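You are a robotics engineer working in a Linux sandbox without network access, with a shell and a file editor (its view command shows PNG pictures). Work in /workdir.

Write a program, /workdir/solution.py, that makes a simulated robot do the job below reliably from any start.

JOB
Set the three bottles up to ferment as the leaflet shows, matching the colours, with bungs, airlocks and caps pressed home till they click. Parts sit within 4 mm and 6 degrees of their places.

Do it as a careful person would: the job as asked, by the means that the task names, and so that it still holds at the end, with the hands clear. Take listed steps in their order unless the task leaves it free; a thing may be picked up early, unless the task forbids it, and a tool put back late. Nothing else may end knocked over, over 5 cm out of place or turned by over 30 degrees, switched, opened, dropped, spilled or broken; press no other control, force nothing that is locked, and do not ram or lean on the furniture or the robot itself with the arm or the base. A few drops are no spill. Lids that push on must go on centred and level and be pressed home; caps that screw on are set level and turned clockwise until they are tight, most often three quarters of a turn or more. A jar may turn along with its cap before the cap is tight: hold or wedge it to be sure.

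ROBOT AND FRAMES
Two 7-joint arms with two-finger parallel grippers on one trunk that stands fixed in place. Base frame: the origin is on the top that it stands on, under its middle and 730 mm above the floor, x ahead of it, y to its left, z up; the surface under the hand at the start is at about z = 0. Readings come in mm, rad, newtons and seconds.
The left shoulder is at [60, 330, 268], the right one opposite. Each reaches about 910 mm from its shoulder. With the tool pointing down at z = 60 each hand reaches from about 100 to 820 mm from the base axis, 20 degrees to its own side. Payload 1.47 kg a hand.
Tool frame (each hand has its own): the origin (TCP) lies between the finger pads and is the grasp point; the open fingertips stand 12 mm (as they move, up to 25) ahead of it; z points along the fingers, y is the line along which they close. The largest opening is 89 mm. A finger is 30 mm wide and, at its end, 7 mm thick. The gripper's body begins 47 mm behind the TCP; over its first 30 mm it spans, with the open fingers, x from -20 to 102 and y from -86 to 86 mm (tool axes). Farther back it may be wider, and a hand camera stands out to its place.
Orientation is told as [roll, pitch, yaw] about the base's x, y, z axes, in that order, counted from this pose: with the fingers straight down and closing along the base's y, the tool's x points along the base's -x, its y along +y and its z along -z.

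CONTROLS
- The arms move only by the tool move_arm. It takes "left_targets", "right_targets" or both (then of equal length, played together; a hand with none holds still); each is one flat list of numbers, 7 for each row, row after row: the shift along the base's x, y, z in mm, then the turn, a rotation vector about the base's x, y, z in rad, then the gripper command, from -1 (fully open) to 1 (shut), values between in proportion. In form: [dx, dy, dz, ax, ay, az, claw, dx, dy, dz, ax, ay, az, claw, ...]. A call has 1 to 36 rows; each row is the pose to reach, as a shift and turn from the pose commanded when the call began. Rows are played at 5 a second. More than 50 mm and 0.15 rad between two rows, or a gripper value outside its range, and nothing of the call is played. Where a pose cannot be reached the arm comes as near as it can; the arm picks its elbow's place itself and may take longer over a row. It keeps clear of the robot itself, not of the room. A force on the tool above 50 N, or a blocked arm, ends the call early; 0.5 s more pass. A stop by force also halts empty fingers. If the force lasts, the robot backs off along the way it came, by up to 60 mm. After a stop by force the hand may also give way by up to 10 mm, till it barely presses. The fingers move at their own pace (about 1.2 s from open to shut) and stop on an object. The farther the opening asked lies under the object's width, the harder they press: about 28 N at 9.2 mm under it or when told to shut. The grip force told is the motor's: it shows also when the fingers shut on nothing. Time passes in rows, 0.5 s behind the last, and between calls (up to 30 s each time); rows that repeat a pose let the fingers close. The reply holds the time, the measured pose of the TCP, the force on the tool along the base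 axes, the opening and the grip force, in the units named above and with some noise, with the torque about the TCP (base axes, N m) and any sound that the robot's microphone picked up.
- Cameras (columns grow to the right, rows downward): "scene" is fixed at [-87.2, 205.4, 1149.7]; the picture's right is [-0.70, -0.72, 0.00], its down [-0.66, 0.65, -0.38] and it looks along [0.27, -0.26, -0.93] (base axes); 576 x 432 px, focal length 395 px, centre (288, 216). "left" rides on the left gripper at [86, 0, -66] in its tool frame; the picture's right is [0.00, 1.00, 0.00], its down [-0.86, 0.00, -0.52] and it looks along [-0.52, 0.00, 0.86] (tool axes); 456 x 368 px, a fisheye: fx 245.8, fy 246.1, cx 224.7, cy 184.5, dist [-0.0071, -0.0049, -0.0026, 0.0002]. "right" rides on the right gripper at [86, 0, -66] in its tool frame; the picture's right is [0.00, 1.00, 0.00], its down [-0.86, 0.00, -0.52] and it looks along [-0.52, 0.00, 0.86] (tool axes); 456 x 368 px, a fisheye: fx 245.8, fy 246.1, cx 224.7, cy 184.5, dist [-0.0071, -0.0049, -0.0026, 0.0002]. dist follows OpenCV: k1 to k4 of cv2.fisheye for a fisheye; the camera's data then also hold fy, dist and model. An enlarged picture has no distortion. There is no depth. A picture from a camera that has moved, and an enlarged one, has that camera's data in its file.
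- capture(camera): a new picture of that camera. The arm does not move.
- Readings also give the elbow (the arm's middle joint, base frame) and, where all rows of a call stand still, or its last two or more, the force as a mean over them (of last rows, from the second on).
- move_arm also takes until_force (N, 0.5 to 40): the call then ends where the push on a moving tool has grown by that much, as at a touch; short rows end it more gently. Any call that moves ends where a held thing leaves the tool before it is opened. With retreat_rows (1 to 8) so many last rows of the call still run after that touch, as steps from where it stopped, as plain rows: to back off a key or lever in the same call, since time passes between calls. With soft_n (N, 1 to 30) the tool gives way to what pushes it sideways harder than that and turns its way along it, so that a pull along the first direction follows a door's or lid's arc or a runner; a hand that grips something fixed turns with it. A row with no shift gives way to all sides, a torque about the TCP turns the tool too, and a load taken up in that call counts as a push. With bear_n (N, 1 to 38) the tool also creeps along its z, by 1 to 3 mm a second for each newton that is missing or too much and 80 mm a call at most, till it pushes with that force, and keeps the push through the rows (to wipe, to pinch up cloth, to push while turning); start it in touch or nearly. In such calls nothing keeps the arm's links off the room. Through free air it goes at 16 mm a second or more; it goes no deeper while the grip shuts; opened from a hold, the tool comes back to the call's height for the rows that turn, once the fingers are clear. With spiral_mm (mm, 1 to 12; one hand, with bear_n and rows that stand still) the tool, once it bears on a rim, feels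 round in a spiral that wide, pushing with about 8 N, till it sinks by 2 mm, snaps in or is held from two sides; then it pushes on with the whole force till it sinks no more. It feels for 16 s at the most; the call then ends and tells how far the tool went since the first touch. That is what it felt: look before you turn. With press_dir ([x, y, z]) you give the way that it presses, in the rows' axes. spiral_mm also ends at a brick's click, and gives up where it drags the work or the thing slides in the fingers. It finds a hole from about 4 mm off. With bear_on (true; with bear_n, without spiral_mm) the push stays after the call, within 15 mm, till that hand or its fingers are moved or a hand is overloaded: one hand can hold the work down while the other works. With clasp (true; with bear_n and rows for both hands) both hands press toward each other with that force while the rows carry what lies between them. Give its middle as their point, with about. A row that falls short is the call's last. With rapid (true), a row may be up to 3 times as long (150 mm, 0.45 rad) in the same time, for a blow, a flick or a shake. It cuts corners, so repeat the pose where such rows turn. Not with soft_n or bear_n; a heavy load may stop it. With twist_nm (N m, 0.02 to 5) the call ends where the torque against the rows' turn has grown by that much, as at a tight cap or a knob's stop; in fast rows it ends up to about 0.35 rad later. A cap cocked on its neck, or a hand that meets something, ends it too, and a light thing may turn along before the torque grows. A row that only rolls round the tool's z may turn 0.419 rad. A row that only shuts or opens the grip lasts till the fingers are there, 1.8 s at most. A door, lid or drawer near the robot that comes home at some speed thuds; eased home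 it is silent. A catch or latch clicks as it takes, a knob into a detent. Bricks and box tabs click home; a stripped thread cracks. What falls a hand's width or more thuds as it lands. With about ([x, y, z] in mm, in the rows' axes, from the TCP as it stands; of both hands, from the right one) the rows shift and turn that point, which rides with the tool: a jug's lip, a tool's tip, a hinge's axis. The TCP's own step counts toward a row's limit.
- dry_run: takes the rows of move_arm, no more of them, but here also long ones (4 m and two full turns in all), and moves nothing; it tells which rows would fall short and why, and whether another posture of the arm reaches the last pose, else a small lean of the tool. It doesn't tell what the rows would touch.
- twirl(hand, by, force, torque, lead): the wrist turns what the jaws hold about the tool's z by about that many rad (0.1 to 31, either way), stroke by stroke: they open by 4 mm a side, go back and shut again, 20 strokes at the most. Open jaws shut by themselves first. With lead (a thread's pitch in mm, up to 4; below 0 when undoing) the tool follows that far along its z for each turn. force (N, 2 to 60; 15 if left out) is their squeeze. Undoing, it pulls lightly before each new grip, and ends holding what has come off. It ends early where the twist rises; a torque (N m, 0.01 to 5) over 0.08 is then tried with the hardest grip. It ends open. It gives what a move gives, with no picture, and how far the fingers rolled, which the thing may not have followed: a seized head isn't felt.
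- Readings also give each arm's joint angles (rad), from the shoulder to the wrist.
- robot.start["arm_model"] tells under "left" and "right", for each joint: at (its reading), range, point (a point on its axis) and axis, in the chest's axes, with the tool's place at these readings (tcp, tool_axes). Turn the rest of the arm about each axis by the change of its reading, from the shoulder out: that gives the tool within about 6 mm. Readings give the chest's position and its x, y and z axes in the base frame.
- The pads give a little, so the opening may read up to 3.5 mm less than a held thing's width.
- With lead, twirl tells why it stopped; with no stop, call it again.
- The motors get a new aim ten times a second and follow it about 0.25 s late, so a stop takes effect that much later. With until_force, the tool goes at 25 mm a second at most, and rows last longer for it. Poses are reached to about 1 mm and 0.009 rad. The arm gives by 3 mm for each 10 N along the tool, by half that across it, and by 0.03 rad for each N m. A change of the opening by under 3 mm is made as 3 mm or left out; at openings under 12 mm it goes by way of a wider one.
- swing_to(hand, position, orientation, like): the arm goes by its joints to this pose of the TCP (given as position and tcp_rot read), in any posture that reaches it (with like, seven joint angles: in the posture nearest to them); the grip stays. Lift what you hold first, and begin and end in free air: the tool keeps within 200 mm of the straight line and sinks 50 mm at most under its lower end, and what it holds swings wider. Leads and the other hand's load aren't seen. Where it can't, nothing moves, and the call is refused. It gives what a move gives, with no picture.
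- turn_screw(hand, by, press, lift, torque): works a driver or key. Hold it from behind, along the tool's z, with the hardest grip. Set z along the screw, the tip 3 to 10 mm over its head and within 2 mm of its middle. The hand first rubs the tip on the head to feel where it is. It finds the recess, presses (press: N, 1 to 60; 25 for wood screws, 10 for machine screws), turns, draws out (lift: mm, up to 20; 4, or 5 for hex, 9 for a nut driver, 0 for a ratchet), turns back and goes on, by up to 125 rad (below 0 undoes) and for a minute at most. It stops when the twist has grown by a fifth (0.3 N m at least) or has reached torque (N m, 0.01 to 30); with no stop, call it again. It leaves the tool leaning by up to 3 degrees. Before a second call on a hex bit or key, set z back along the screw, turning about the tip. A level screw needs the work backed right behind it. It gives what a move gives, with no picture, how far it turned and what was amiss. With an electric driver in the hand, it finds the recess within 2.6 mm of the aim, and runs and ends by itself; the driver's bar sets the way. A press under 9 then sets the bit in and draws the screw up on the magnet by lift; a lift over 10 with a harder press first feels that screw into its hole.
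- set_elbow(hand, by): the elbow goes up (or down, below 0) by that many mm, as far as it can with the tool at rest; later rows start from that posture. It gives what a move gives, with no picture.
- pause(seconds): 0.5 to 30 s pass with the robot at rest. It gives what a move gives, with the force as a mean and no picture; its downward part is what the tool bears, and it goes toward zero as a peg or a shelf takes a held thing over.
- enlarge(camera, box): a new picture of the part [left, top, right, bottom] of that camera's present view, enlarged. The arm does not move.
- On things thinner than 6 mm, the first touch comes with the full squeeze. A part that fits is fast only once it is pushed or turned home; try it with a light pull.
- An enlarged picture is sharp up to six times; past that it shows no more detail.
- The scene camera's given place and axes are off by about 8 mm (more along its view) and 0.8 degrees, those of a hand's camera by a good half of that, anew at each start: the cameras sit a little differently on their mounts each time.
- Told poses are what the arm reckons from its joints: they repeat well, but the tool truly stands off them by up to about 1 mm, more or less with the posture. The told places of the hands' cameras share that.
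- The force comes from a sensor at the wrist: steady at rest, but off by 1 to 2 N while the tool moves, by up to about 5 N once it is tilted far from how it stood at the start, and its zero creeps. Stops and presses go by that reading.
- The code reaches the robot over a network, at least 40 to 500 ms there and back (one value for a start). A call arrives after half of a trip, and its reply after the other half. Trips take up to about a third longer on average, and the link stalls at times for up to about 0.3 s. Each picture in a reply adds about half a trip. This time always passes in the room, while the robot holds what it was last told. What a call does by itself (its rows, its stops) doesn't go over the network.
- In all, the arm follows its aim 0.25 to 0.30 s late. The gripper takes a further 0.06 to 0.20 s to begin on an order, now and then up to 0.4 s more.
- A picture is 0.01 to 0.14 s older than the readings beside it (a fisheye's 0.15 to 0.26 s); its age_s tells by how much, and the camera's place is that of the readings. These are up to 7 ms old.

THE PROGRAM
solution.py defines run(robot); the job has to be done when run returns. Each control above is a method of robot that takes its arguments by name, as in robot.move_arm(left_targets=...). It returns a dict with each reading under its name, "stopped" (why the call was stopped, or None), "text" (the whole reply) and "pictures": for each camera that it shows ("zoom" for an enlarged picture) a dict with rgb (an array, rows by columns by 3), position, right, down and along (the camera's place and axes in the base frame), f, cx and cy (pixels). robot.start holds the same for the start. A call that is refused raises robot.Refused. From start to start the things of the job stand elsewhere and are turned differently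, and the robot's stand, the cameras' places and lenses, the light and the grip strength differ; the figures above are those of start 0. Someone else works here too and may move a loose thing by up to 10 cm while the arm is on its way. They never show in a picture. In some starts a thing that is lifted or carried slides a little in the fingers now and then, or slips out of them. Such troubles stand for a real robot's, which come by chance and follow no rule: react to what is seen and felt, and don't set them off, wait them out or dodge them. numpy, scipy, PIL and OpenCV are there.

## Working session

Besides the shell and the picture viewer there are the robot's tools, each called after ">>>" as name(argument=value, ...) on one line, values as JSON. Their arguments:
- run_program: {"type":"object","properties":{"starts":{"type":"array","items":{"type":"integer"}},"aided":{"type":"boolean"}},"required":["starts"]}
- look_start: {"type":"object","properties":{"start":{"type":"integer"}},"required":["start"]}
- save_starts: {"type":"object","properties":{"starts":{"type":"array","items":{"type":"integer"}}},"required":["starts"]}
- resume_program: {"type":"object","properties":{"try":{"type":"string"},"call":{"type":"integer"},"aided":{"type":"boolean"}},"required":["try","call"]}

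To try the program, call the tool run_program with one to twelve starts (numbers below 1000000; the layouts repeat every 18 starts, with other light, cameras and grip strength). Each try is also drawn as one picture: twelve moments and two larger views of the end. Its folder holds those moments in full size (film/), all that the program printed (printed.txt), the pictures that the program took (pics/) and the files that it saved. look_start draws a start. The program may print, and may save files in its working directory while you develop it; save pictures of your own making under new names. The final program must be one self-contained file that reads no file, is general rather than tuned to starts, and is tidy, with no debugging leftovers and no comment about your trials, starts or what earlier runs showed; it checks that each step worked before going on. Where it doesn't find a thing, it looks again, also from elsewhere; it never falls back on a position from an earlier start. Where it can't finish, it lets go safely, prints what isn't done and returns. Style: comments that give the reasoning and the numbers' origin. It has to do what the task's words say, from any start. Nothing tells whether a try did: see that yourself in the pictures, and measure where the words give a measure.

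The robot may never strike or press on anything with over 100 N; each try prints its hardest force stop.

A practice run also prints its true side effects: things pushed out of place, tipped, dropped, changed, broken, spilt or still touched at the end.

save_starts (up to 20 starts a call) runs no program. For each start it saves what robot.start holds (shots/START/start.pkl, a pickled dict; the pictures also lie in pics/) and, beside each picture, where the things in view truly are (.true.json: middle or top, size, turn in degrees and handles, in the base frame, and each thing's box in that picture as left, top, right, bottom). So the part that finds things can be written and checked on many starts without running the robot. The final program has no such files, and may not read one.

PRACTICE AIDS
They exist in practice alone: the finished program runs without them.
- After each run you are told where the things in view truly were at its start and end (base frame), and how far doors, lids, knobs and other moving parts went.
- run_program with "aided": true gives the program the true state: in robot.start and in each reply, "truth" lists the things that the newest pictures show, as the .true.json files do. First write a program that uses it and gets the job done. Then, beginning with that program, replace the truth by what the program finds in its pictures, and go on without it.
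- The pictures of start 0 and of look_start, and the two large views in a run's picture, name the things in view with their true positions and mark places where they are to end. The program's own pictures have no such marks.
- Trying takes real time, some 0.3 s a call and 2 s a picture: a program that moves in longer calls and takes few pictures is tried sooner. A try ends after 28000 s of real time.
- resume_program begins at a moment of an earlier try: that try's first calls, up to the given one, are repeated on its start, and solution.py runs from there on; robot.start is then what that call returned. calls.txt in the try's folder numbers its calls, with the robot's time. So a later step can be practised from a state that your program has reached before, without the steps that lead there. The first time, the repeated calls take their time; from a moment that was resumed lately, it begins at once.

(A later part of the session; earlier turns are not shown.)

```bash
cd /workdir && cat src/g_plan.py src/h_look.py
```

```text
# ---------------------------------------------------------------------------- grasps

NOTCH = 15 * DEGREE  # the step of the headings and tilts that are tried
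GAP = 4.5            # between a pad and the part, as the fingers pass it
EASY, FAIR = 11, 15  # costs of a move: one beyond FAIR is worth a detour


@dataclass(eq=False)
class Hold:
    """A way to have a part between the pads."""
    part: Part      # in the tool frame
    contact: float  # the place on its axis that is gripped
    lean: float     # the tool's tilt while the part is upright, or at any time if held endwise
    width: float
    cost: float

    @property
    def endwise(self):
        return abs(self.part.axis[1]) > 0.5


@dataclass(eq=False)
class Stance:
    """A pose of the hand at a part, which it comes to and leaves straight from above."""
    hold: Hold
    heading: float
    rise: float
    posture: np.ndarray  # at the upper end
    cost: float

    def pose_at(self, part):
        position, axes = poses_at(part, [self.hold], np.array([self.heading]))
        return position[0], axes[0]


@lru_cache(None)
def holds_of(kind, cramped):
    """All holds in which only the pads touch; for cramped places also those near a pad's edge."""
    holds = []
    edges = product((0, -8, 8), (0, 3)) if cramped else [(0, 0)]
    for (aside, short), (rank, (radius, contact, past)), lean in product(
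            edges, enumerate(kind.grips if cramped else kind.grips[:2]), np.arange(-12, 12) * NOTCH):
        axis = np.array([np.sin(lean), 0, -np.cos(lean)])
        point = np.array([aside, 0, fingertip(2 * radius) - past + short])
        part = Part(kind, point - axis * contact, axis)
        if clearance(hand_balls(2 * radius + 3.2)[None], drums_of([part]))[0] >= 0:
            cost = 0.5 * rank + abs(aside) / 8 + short / 2 + 3 * (radius < 5)
            holds.append(Hold(part, contact, lean, 2 * radius, cost))
    if cramped and kind is AIRLOCK:  # one that lies along something can be taken by its ends
        size = kind.shape.length
        for sign, aside, tilt in product((-1, 1), (0, -7, 7), np.arange(-2, 3) * NOTCH):
            origin = np.array([aside, -sign * size / 2, fingertip(size) - 7])
            holds.append(Hold(Part(kind, origin, np.array([0.0, sign, 0.0])), size / 2, tilt, size,
                              5 + abs(aside) / 7))
    return holds


def stands(part):
    return abs(part.axis[2]) > np.cos(10 * DEGREE)


def poses_at(part, holds, headings):
    """The tool's poses that give these holds. A lying part sets the heading, but for its sign."""
    lean, sideways = np.array([(hold.lean, hold.part.axis[1]) for hold in holds]).T
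    slope = 0.0 if part.axis[2] > 0 else np.pi
    if not stands(part):
        own = heading_of(part.axis)
        sign = np.where(np.cos(headings - own) > 0, 1, -1)
        headings = own + np.where(sideways, sideways * np.pi / 2, (sign < 0) * np.pi)
        slope = np.where(sideways, 0, sign * np.arccos(part.axis[2]))
    axes = tool_axes(headings, wrap(lean - slope))
    contact = np.array([hold.contact for hold in holds])[:, None]
    gripped = np.array([hold.part.at(hold.contact) for hold in holds])
    return part.at(contact) - (axes @ gripped[..., None])[..., 0], axes


def hand_room(position, axes, width, obstacles):
    """The room of the fingers over the top, of the fingers beside things, and of the rest.

    The first obstacle is the top. The tips reach lowest once they have closed.
    """
    closed = carried(finger_balls(width), position, axes)
    fingers = np.hstack([closed, carried(finger_balls(width + 2 * GAP), position, axes)])
    body = carried(np.vstack([HAND_BODY, HAND_CAMERA]), position, axes)
    return np.array([clearance(closed, obstacles[:1]), clearance(fingers, obstacles[1:]),
                     clearance(body, obstacles)])


def stances(arm, part, holds, obstacles, clear_height):
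    """The best stance for each hold that the arm can take; the tips come from clear_height."""
    headings = np.arange(24) * NOTCH if stands(part) else heading_of(part.axis) + np.array([0, np.pi])
    if stands(part):
        holds = [hold for hold in holds if -hold.part.axis[2] * part.axis[2] > 0.4]
    elif abs(part.axis[2]) > 0.15:
        holds = [hold for hold in holds if not hold.endwise]
    if not holds:
        return {}
    index, heading = grid(np.arange(len(holds)), headings)
    position, axes = poses_at(part, [holds[i] for i in index], heading)
    tilt = np.abs(heading_and_tilt(axes)[1])
    width = np.array([hold.width for hold in holds])[index]
    rise = np.maximum(clear_height - position[:, 2] - axes[:, 2, 2] * 22 + 15 * np.sin(tilt), 30)
    # The wrist lies 258 behind the TCP and reaches 645 from the shoulder.
    stretch = np.linalg.norm(position - 258 * axes[..., 2] - arm.chain.shoulder, axis=1)
    cost = np.where((tilt < 65 * DEGREE) & (stretch < 645), 2 * tilt ** 2 + 2 * tilt, np.inf)
    near = [obstacles[0]] + [o for o in obstacles[1:] if o.distance(part.middle) < 420]
    for own in set(width):
        now = np.flatnonzero((cost < np.inf) & (width == own))
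        floor, fingers, body = hand_room(position[now], axes[now], own, near)
        fits = (floor > 0.7) & (fingers > 0) & (body > 0)
        cost[now] += np.where(fits, 4 / (1 + np.abs(fingers)) + 12 / (3 + np.abs(body)), np.inf)
    now = np.flatnonzero(cost < np.inf)
    if not len(now):
        return {}
    upper, valid = arm.chain.solve(position[now] + np.outer(rise[now], UP), axes[now])
    q, room, strain = upper, ROOMY, 0
    for share in (1, 0.6, 0.25, 0):
        there = position[now] + np.outer(rise[now] * share, UP)
        q, reached = arm.chain.follow(q, there, axes[now])
        valid &= reached & (clearance(carried(HAND_BODY, there, axes[now]), obstacles) > 0)
        room = np.minimum(room, clearance(arm.chain.link_balls(q)[:, 9:], obstacles))
        strain = np.maximum(strain, arm.chain.strain(q))
    strain = strain + 0.1 * np.abs(upper - arm.posture).max(1)  # between equals, the nearest
    cost[now] += np.where(valid & (room > 0), 10 / (5 + np.abs(room)) + strain, np.inf)
    best = {}
    for i, posture in zip(now, upper):
        hold = holds[index[i]]
        if cost[i] < (best[hold].cost if hold in best else np.inf):
            best[hold] = Stance(hold, heading[i], rise[i], posture, cost[i])
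    return best


@dataclass(eq=False)
class Move:
    """One part taken from where it is to a target."""
    arm: Arm
    part: Part
    target: Part
    pick: Stance
    place: Stance

    @property
    def cost(self):
        """A seat is found best with an upright hand; an airlock that lay needs half a right angle."""
        hold, usual = self.pick.hold, 45 * DEGREE if self.part.kind is AIRLOCK else 15 * DEGREE
        slant = max(0, abs(hold.lean) - usual) / NOTCH * (self.target.origin[2] > 17)
        return hold.cost + self.pick.cost + self.place.cost + 3 * slant


def cheapest(moves):
    return min(moves, key=lambda move: move.cost, default=None)


class Scene:
    """What is where, and which move is to be made next."""

    def __init__(self, arms, bench):
        self.arms, self.bench = arms, bench
        self.loose = []
        self.stacks = [[], [], [], []]  # in the three rings, and in the socket
        self.steps = [list(zip(kinds, range(3))) for kinds in
                      (BOTTLES, BUNGS, [AIRLOCK] * 3, [FLOAT] * 3, [CAP] * 3)] + [[(THERMOMETER, 3)]]
        self.memo = {}

    def undone(self):
        """The steps that are left, each as its kinds and their stacks."""
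        left = [[(kind, i) for kind, i in step if all(p.kind is not kind for p in self.stacks[i])]
                for step in self.steps]
        return [step for step in left if step]

    def seat_of(self, i):
        """The thing that takes the next part of a stack."""
        below = [part for part in self.stacks[i] if part.kind is not FLOAT]
        return below[-1] if below else [*self.bench.rings, self.bench.socket][i]

    def target(self, kind, i, height=None):
        height = SEATS[kind.family].release if height is None else height
        return Part(kind, np.append(self.seat_of(i).origin[:2], height))

    def parts(self):
        return self.loose + sum(self.stacks, [])

    def parts_before(self, kind):
        """The stacks as they will be when a kind's last part is due."""
        parts = []
        for step in self.steps:
            parts += [self.target(k, i, SEATS[k.family].home) for k, i in step]
            if step[0][0].family == kind.family:
                return parts[:-len(step)] if len(step) == 1 else parts
        return parts

    def obstacles(self, arm, parts, other_posture=None):
        other = next(a for a in self.arms if a is not arm)
        posture = other.parked if other_posture is None else other_posture
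        return self.bench.obstacles() + drums_of(parts) + robot_obstacles(arm, other, posture)

    def stances(self, arm, part, cramped, parts, clear_height):
        key = (arm.name, part.kind, *part.origin, *part.axis, cramped, tuple(parts), clear_height)
        if key not in self.memo:
            self.memo[key] = stances(arm, part, holds_of(part.kind, cramped),
                                     self.obstacles(arm, parts), clear_height)
        return self.memo[key]

    def hover_height(self, part):
        """Where the tips wait till the place has been looked at: over any thing set there."""
        tallest = max(other.heights[1] for other in [part, *self.loose]
                      if other is part or other.kind is not THERMOMETER)
        return round(max(tallest + 25, part.heights[1] + 48, 100))

    def picks(self, arm, part, cramped, parts):
        return self.stances(arm, part, cramped, parts, self.hover_height(part))

    def move(self, part, target, parts, entry=0.0):
        """The best way to take a part to a target among these parts, or None."""
        parts = [other for other in parts if other is not part]
        clear_height = round(max(entry, target.heights[0] + 20) + 40 + target.kind.shape.length)
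        for cramped in (False, True):
            moves = []
            for arm in self.arms:
                picks = self.picks(arm, part, cramped, parts)
                places = picks and self.stances(arm, target, cramped, parts, clear_height)
                moves += [Move(arm, part, target, picks[hold], places[hold])
                          for hold in picks if hold in places]
            best = cheapest(moves)
            if best and best.cost < EASY:
                break
        return best

    def move_home(self, part, i, parts):
        return self.move(part, self.target(part.kind, i), parts, SEATS[part.kind.family].entry)

    def free_spots(self, part, near):
        """Places on the bare top with room for the hand, those near a point first."""
        x, y = grid(np.arange(170, 620, 25), np.arange(-520, 620, 25))
        spots = np.column_stack([x, y, np.full(len(x), 25.0)])
        others = [other for other in self.loose if other is not part]
        room = np.min([o.distance(spots) for o in self.obstacles(self.arms[0], others)[1:]], 0)
        room = np.minimum(room, np.minimum(self.bench.tray.distance(spots) - 15,
                                           -self.bench.top.distance(spots) - 40))
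        cost = np.linalg.norm(spots - near, axis=1) - 6 * np.minimum(room, 95)
        chosen = []
        for i in np.argsort(cost):
            if room[i] > 55 and all(np.linalg.norm(spots[i] - spot) > 70 for spot in chosen):
                chosen.append(spots[i])
        return [spot * [1, 1, 0] for spot in chosen[:10]]

    def rests(self, part, i):
        """Poses on free spots from which a part might go to its stack more easily."""
        seat = self.seat_of(i).origin
        foot = min((arm.chain.foot for arm in self.arms), key=lambda f: np.linalg.norm(f - seat))
        for spot in self.free_spots(part, (part.middle + seat) / 2):
            if part.kind not in (AIRLOCK, THERMOMETER):
                yield resting(part.kind, UP, 0).moved(spot)
            if part.axis[2] < 0.9 or part.kind in (AIRLOCK, THERMOMETER):
                for twist in (0, 0.9, -0.9):  # the lower end points away from the arm
                    yield resting(part.kind, level(heading_of(foot - spot) + twist), 0).moved(spot)

    def move_aside(self, part, i):
        """A move to a free spot from which the part can be put on its stack, or None."""
        present = [other for other in self.parts() if other is not part]
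        if part.detours >= 3 or not any(self.picks(arm, part, True, present) for arm in self.arms):
            return None
        later = self.parts_before(part.kind)
        later = [other for other in later if other.kind is not part.kind
                 or np.linalg.norm((other.origin - self.seat_of(i).origin)[:2]) > 30]
        found = []
        for rest in self.rests(part, i):
            if first := self.move(part, rest, present):
                if second := self.move_home(rest, i, later + [p for p in self.loose if p is not part]):
                    found.append((first.cost + second.cost, first))
                    if second.cost < EASY or len(found) > 3:
                        break
        return min(found, key=lambda f: f[0])[1] if found else None

    def stack_for(self, part):
        """The nearest stack that lacks such a part."""
        wanting = [i for step in self.undone() for kind, i in step if kind is part.kind]
        return min(wanting, key=lambda i: np.linalg.norm(self.seat_of(i).origin - part.origin))

    def in_the_way(self, part):
        """Whether a part lies on the tray, or the stacks would shut it in."""
        due = self.undone()[0][0][0].family
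        if part.kind.family == due:
            return False
        if clearance(part.balls(3)[None], [replace(self.bench.tray, half=(36, 175, 100))])[0] < 0:
            return True
        later = self.parts_before(part.kind)
        return not any(self.picks(arm, part, cramped, later)
                       for cramped in (False, True) for arm in self.arms)

    def next_move(self):
        """The next move, and the stack that it leads to, which is None for a move aside."""
        step, self.memo = self.undone()[0], {}
        for part in self.loose:
            if not part.vetted and self.in_the_way(part):
                if move := self.move_aside(part, self.stack_for(part)):
                    return move, None
            part.vetted = True
        ready = [part for part in self.loose if any(part.kind is kind for kind, _ in step)]
        moves = {(part, i): self.move_home(part, i, self.parts())
                 for part in ready for kind, i in step if kind is part.kind}
        if not moves:
            raise Mishap(f"no {step[0][0].name} is to be seen")
        # Share the parts out so that the fewest need a detour, and begin with the easiest.
        sharings = [[(part, i) for part, (_, i) in zip(order, step) if (part, i) in moves]
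                    for order in permutations(ready + [None] * (len(step) - len(ready)), len(step))]

        def cost(pair):
            return moves[pair].cost if moves[pair] else 100
        pairs = sorted(min(sharings, key=lambda s: sum(cost(p) - 200 for p in s)), key=cost)
        if cost(pairs[0]) < FAIR:
            return moves[pairs[0]], pairs[0][1]
        for part, i in pairs:
            if not part.detours and (move := self.move_aside(part, i)):
                return move, None
        if moves[pairs[0]]:
            return moves[pairs[0]], pairs[0][1]
        part, i = pairs[0]
        if move := self.move_aside(part, i):
            return move, None
        # Else its neighbours have to go, if the part can be had without them.
        neighbours = sorted((p for p in self.loose if p is not part and p.kind is not THERMOMETER),
                            key=lambda p: length(p.middle - part.middle))
        for gone in ([0], [1], [2], [0, 1], [0, 1, 2]):
            gone = [neighbours[k] for k in gone if k < len(neighbours)]
            left = [p for p in self.parts() if p is not part and p not in gone]
            if any(self.picks(arm, part, True, left) for arm in self.arms):
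                for other in gone:
                    if move := self.move_aside(other, self.stack_for(other)):
                        return move, None
        raise Mishap(f"no way was found to fetch the {part.kind.name}")


# ---------------------------------------------------------------------------- looking

# Poses round an arm's own foot as radius, bearing, height, heading and tilt (degrees), for
# the left arm; the right arm's are mirrored. The camera looks straight down at tilt 31 and
# back toward the foot at tilt 0. At 360 the hand clears everything on the top.
SURVEY = [(400, -60, 360, 0, 25), (340, -25, 370, 0, 31), (340, 5, 370, 0, 31),
          (330, 10, 370, 0, 0), (330, -20, 370, 0, 0), (350, -55, 370, 0, 0)]
OUTER_SURVEY = [(340, 40, 370, 0, 31), (330, 55, 370, 0, 0)]  # no wall stands on the left
ELSEWHERE = (40, -9, 0, 25, 0)
PARKED = {"left": (280, 60, 450, 0, 0), "right": (250, 35, 480, 0, 0)}
TUCKED = (250, 5, 480, 0, 0)  # for the right arm, while the wall's place is not known


def corners_round(parts, margin):
    """The corners of a box round each ball of these parts."""
    balls = np.vstack([part.balls(margin) for part in parts])
    signs = np.column_stack(grid([-1, 1], [-1, 1], [-1, 1]))
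    return (balls[:, None, :3] + signs * (0.7 * balls[:, 3] + margin)[:, None, None]).reshape(-1, 3)


class Surveyor:
    """The two arms as carriers of cameras, and the scene that they have seen."""

    def __init__(self, robot):
        self.link = Link(robot)
        self.arms = self.left, self.right = Arm(self.link, "left"), Arm(self.link, "right")
        for arm in self.arms:
            arm.parked = self.polar_posture(arm, PARKED[arm.name])
        self.scene = None
        # Till the top has been seen: anything up to the leaflet's height, and a near wall.
        self.feared = [slab(290), Box(np.array([0, -1060, 0]), (2000, 500, 2000))]

    def other(self, arm):
        return self.right if arm is self.left else self.left

    def obstacles(self, arm, without=None):
        other = self.other(arm)
        if self.scene is None:
            return self.feared + robot_obstacles(arm, other, other.posture)
        parts = [part for part in self.scene.parts() if part is not without]
        return self.scene.obstacles(arm, parts, other.posture)

    def polar_posture(self, arm, pose):
        mirror = 1 if arm is self.left else -1
        q, _ = solve_polar(arm.chain, np.multiply(pose, [1, mirror * DEGREE, 1, DEGREE, DEGREE]))
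        return q[0]

    def travel(self, arm, goal):
        if np.abs(goal - arm.posture).max() < 0.05:
            return
        stops = route(arm, goal, self.obstacles(arm))
        if stops is None:
            raise Mishap(f"the {arm.name} arm has no clear way")
        for q in stops:
            if arm.swing(q):
                raise Mishap(f"the {arm.name} arm was stopped on its way")

    def robot_balls(self):
        feet = [balls_on_line(foot + UP * 25, foot + UP * 280, 50, 6) + [(*foot, 64, 4)]
                for foot in (arm.chain.foot for arm in self.arms)]
        return np.vstack([self.left.balls(), self.right.balls(), *feet])

    def capture(self, arm):
        arm.settle()
        picture = self.link.call("capture", camera=arm.name)["pictures"][arm.name]
        return View(picture, arm, self.robot_balls())

    def enlarge(self, arm, points):
        """An enlarged picture that takes in these points."""
        arm.settle()
        whole = View(arm.camera(), arm)
        pixels = whole.project(points)
        low = np.clip(np.floor(pixels.min(0)), 0, whole.size - 40)
        high = np.clip(np.ceil(pixels.max(0)), low + 40, whole.size)
        reply = self.link.call("enlarge", camera=arm.name, box=[int(v) for v in (*low, *high)])
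        return View(reply["pictures"]["zoom"], arm, self.robot_balls())

    def sweep(self, arm, shift=0):
        """Pictures of an arm's half of the top; the shift gives other points of view."""
        views = []
        for pose in SURVEY + (OUTER_SURVEY if arm is self.left else []):
            self.travel(arm, self.polar_posture(arm, np.add(pose, np.multiply(shift, ELSEWHERE))))
            views.append(self.capture(arm))
        if arm.grey is None:
            arm.grey = top_grey(views)
        return views

    def calibrate(self, arm, rings):
        """Turn the hand over the nearest ring at two heights: only a true mount fits all views."""
        ring = min(rings, key=lambda ring: length(ring.origin - arm.chain.foot))
        offset = ring.origin - arm.chain.foot
        radius, bearing = np.clip(length(offset[:2]), 260, 560), heading_of(offset)
        whole, close = [], []
        for height, headings in ((330, (-120, 0, 120)), (200, (150, 50, -50, -150))):
            for heading in headings:
                q, _ = solve_polar(arm.chain, [radius, bearing, height, heading * DEGREE, 0])
                self.travel(arm, q[0])
                whole.append(self.capture(arm))
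                close.append(self.enlarge(arm, corners_round([ring], 22)))
        arm.mount, miss = fit_mount(close, ring)
        if miss > 0.5:
            raise Mishap(f"the {arm.name} camera could not be calibrated")
        return whole

    def first_survey(self, shift):
        """Calibrate both cameras and find what stands fixed. Gives the pictures."""
        for arm in self.arms:
            arm.move(arm.position + UP * max(0, 380 - arm.position[2]))
        self.travel(self.right, self.polar_posture(self.right, TUCKED))
        views = self.sweep(self.left, shift)
        for view in views:
            view.screen([])
        rings = find_rings(Plans(views))
        # Over the tray nothing is taller than a bottle; the leaflet stands behind it.
        self.feared[:1] = [slab(160), Box(rings[1].origin + [430, 0, 0], (300, 2000, 270))]
        views += self.calibrate(self.left, rings)
        self.travel(self.left, self.left.parked)
        views += self.sweep(self.right, shift) + self.calibrate(self.right, rings)
        for view in views:
            view.remount(view.arm.mount)
            view.screen([])
        plans = Plans(views)
        rings = [fit(ring, nearest_views(views, ring, 8), (5, 5, 0))[0] for ring in find_rings(plans)]
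        bench = Bench(rings, [arm.chain.foot for arm in self.arms])
        bench.find_leaflet(plans)
        bench.find_rack(plans)
        self.scene = Scene(self.arms, bench)
        return views

    def survey(self, shift):
        """Look at the whole top, and take stock of the parts anew."""
        if self.scene is None:
            views = self.first_survey(shift)
        else:
            views = []
            for arm in self.arms:
                self.travel(self.other(arm), self.other(arm).parked)
                views += self.sweep(arm, shift)
        scene, found = self.scene, []
        wanted = [kind for step in scene.undone() for kind, _ in step]
        placed = sum(scene.stacks, [])
        # Bottles come first, since they hide much; the faint white things come last.
        for kinds in (BOTTLES, [*BUNGS, FLOAT, CAP, THERMOMETER, AIRLOCK]):
            for view in views:
                view.screen([part.balls(3) for part in placed + found], scene.bench.leaflet)
            plans = Plans(views)
            for kind in kinds:
                if kind in wanted:
                    found += find_parts(plans, scene.bench, kind, wanted.count(kind), placed + found)
        scene.loose = found

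    def screened(self, view, part, *more):
        """The view, with all that may hide this part noted in it."""
        others = [other for other in self.scene.parts() if other is not part]
        view.screen([other.balls(1) for other in (*others, *more)], self.scene.bench.leaflet)
        return view

    def review(self, view):
        """Make sure that the loose parts near the hand are where they were seen."""
        for part in self.scene.loose:
            if length((part.middle - view.arm.position)[:2]) < 230:
                points = part.balls(0)[:, :3]
                pixels = self.screened(view, part).project(points)
                if view.shows(points, pixels).all() and view.holds(pixels, 30).all():
                    if not confirm(part, [view], (6, 3, 1.5)):
                        raise Mishap(f"the {part.kind.name} is not where it was")
```

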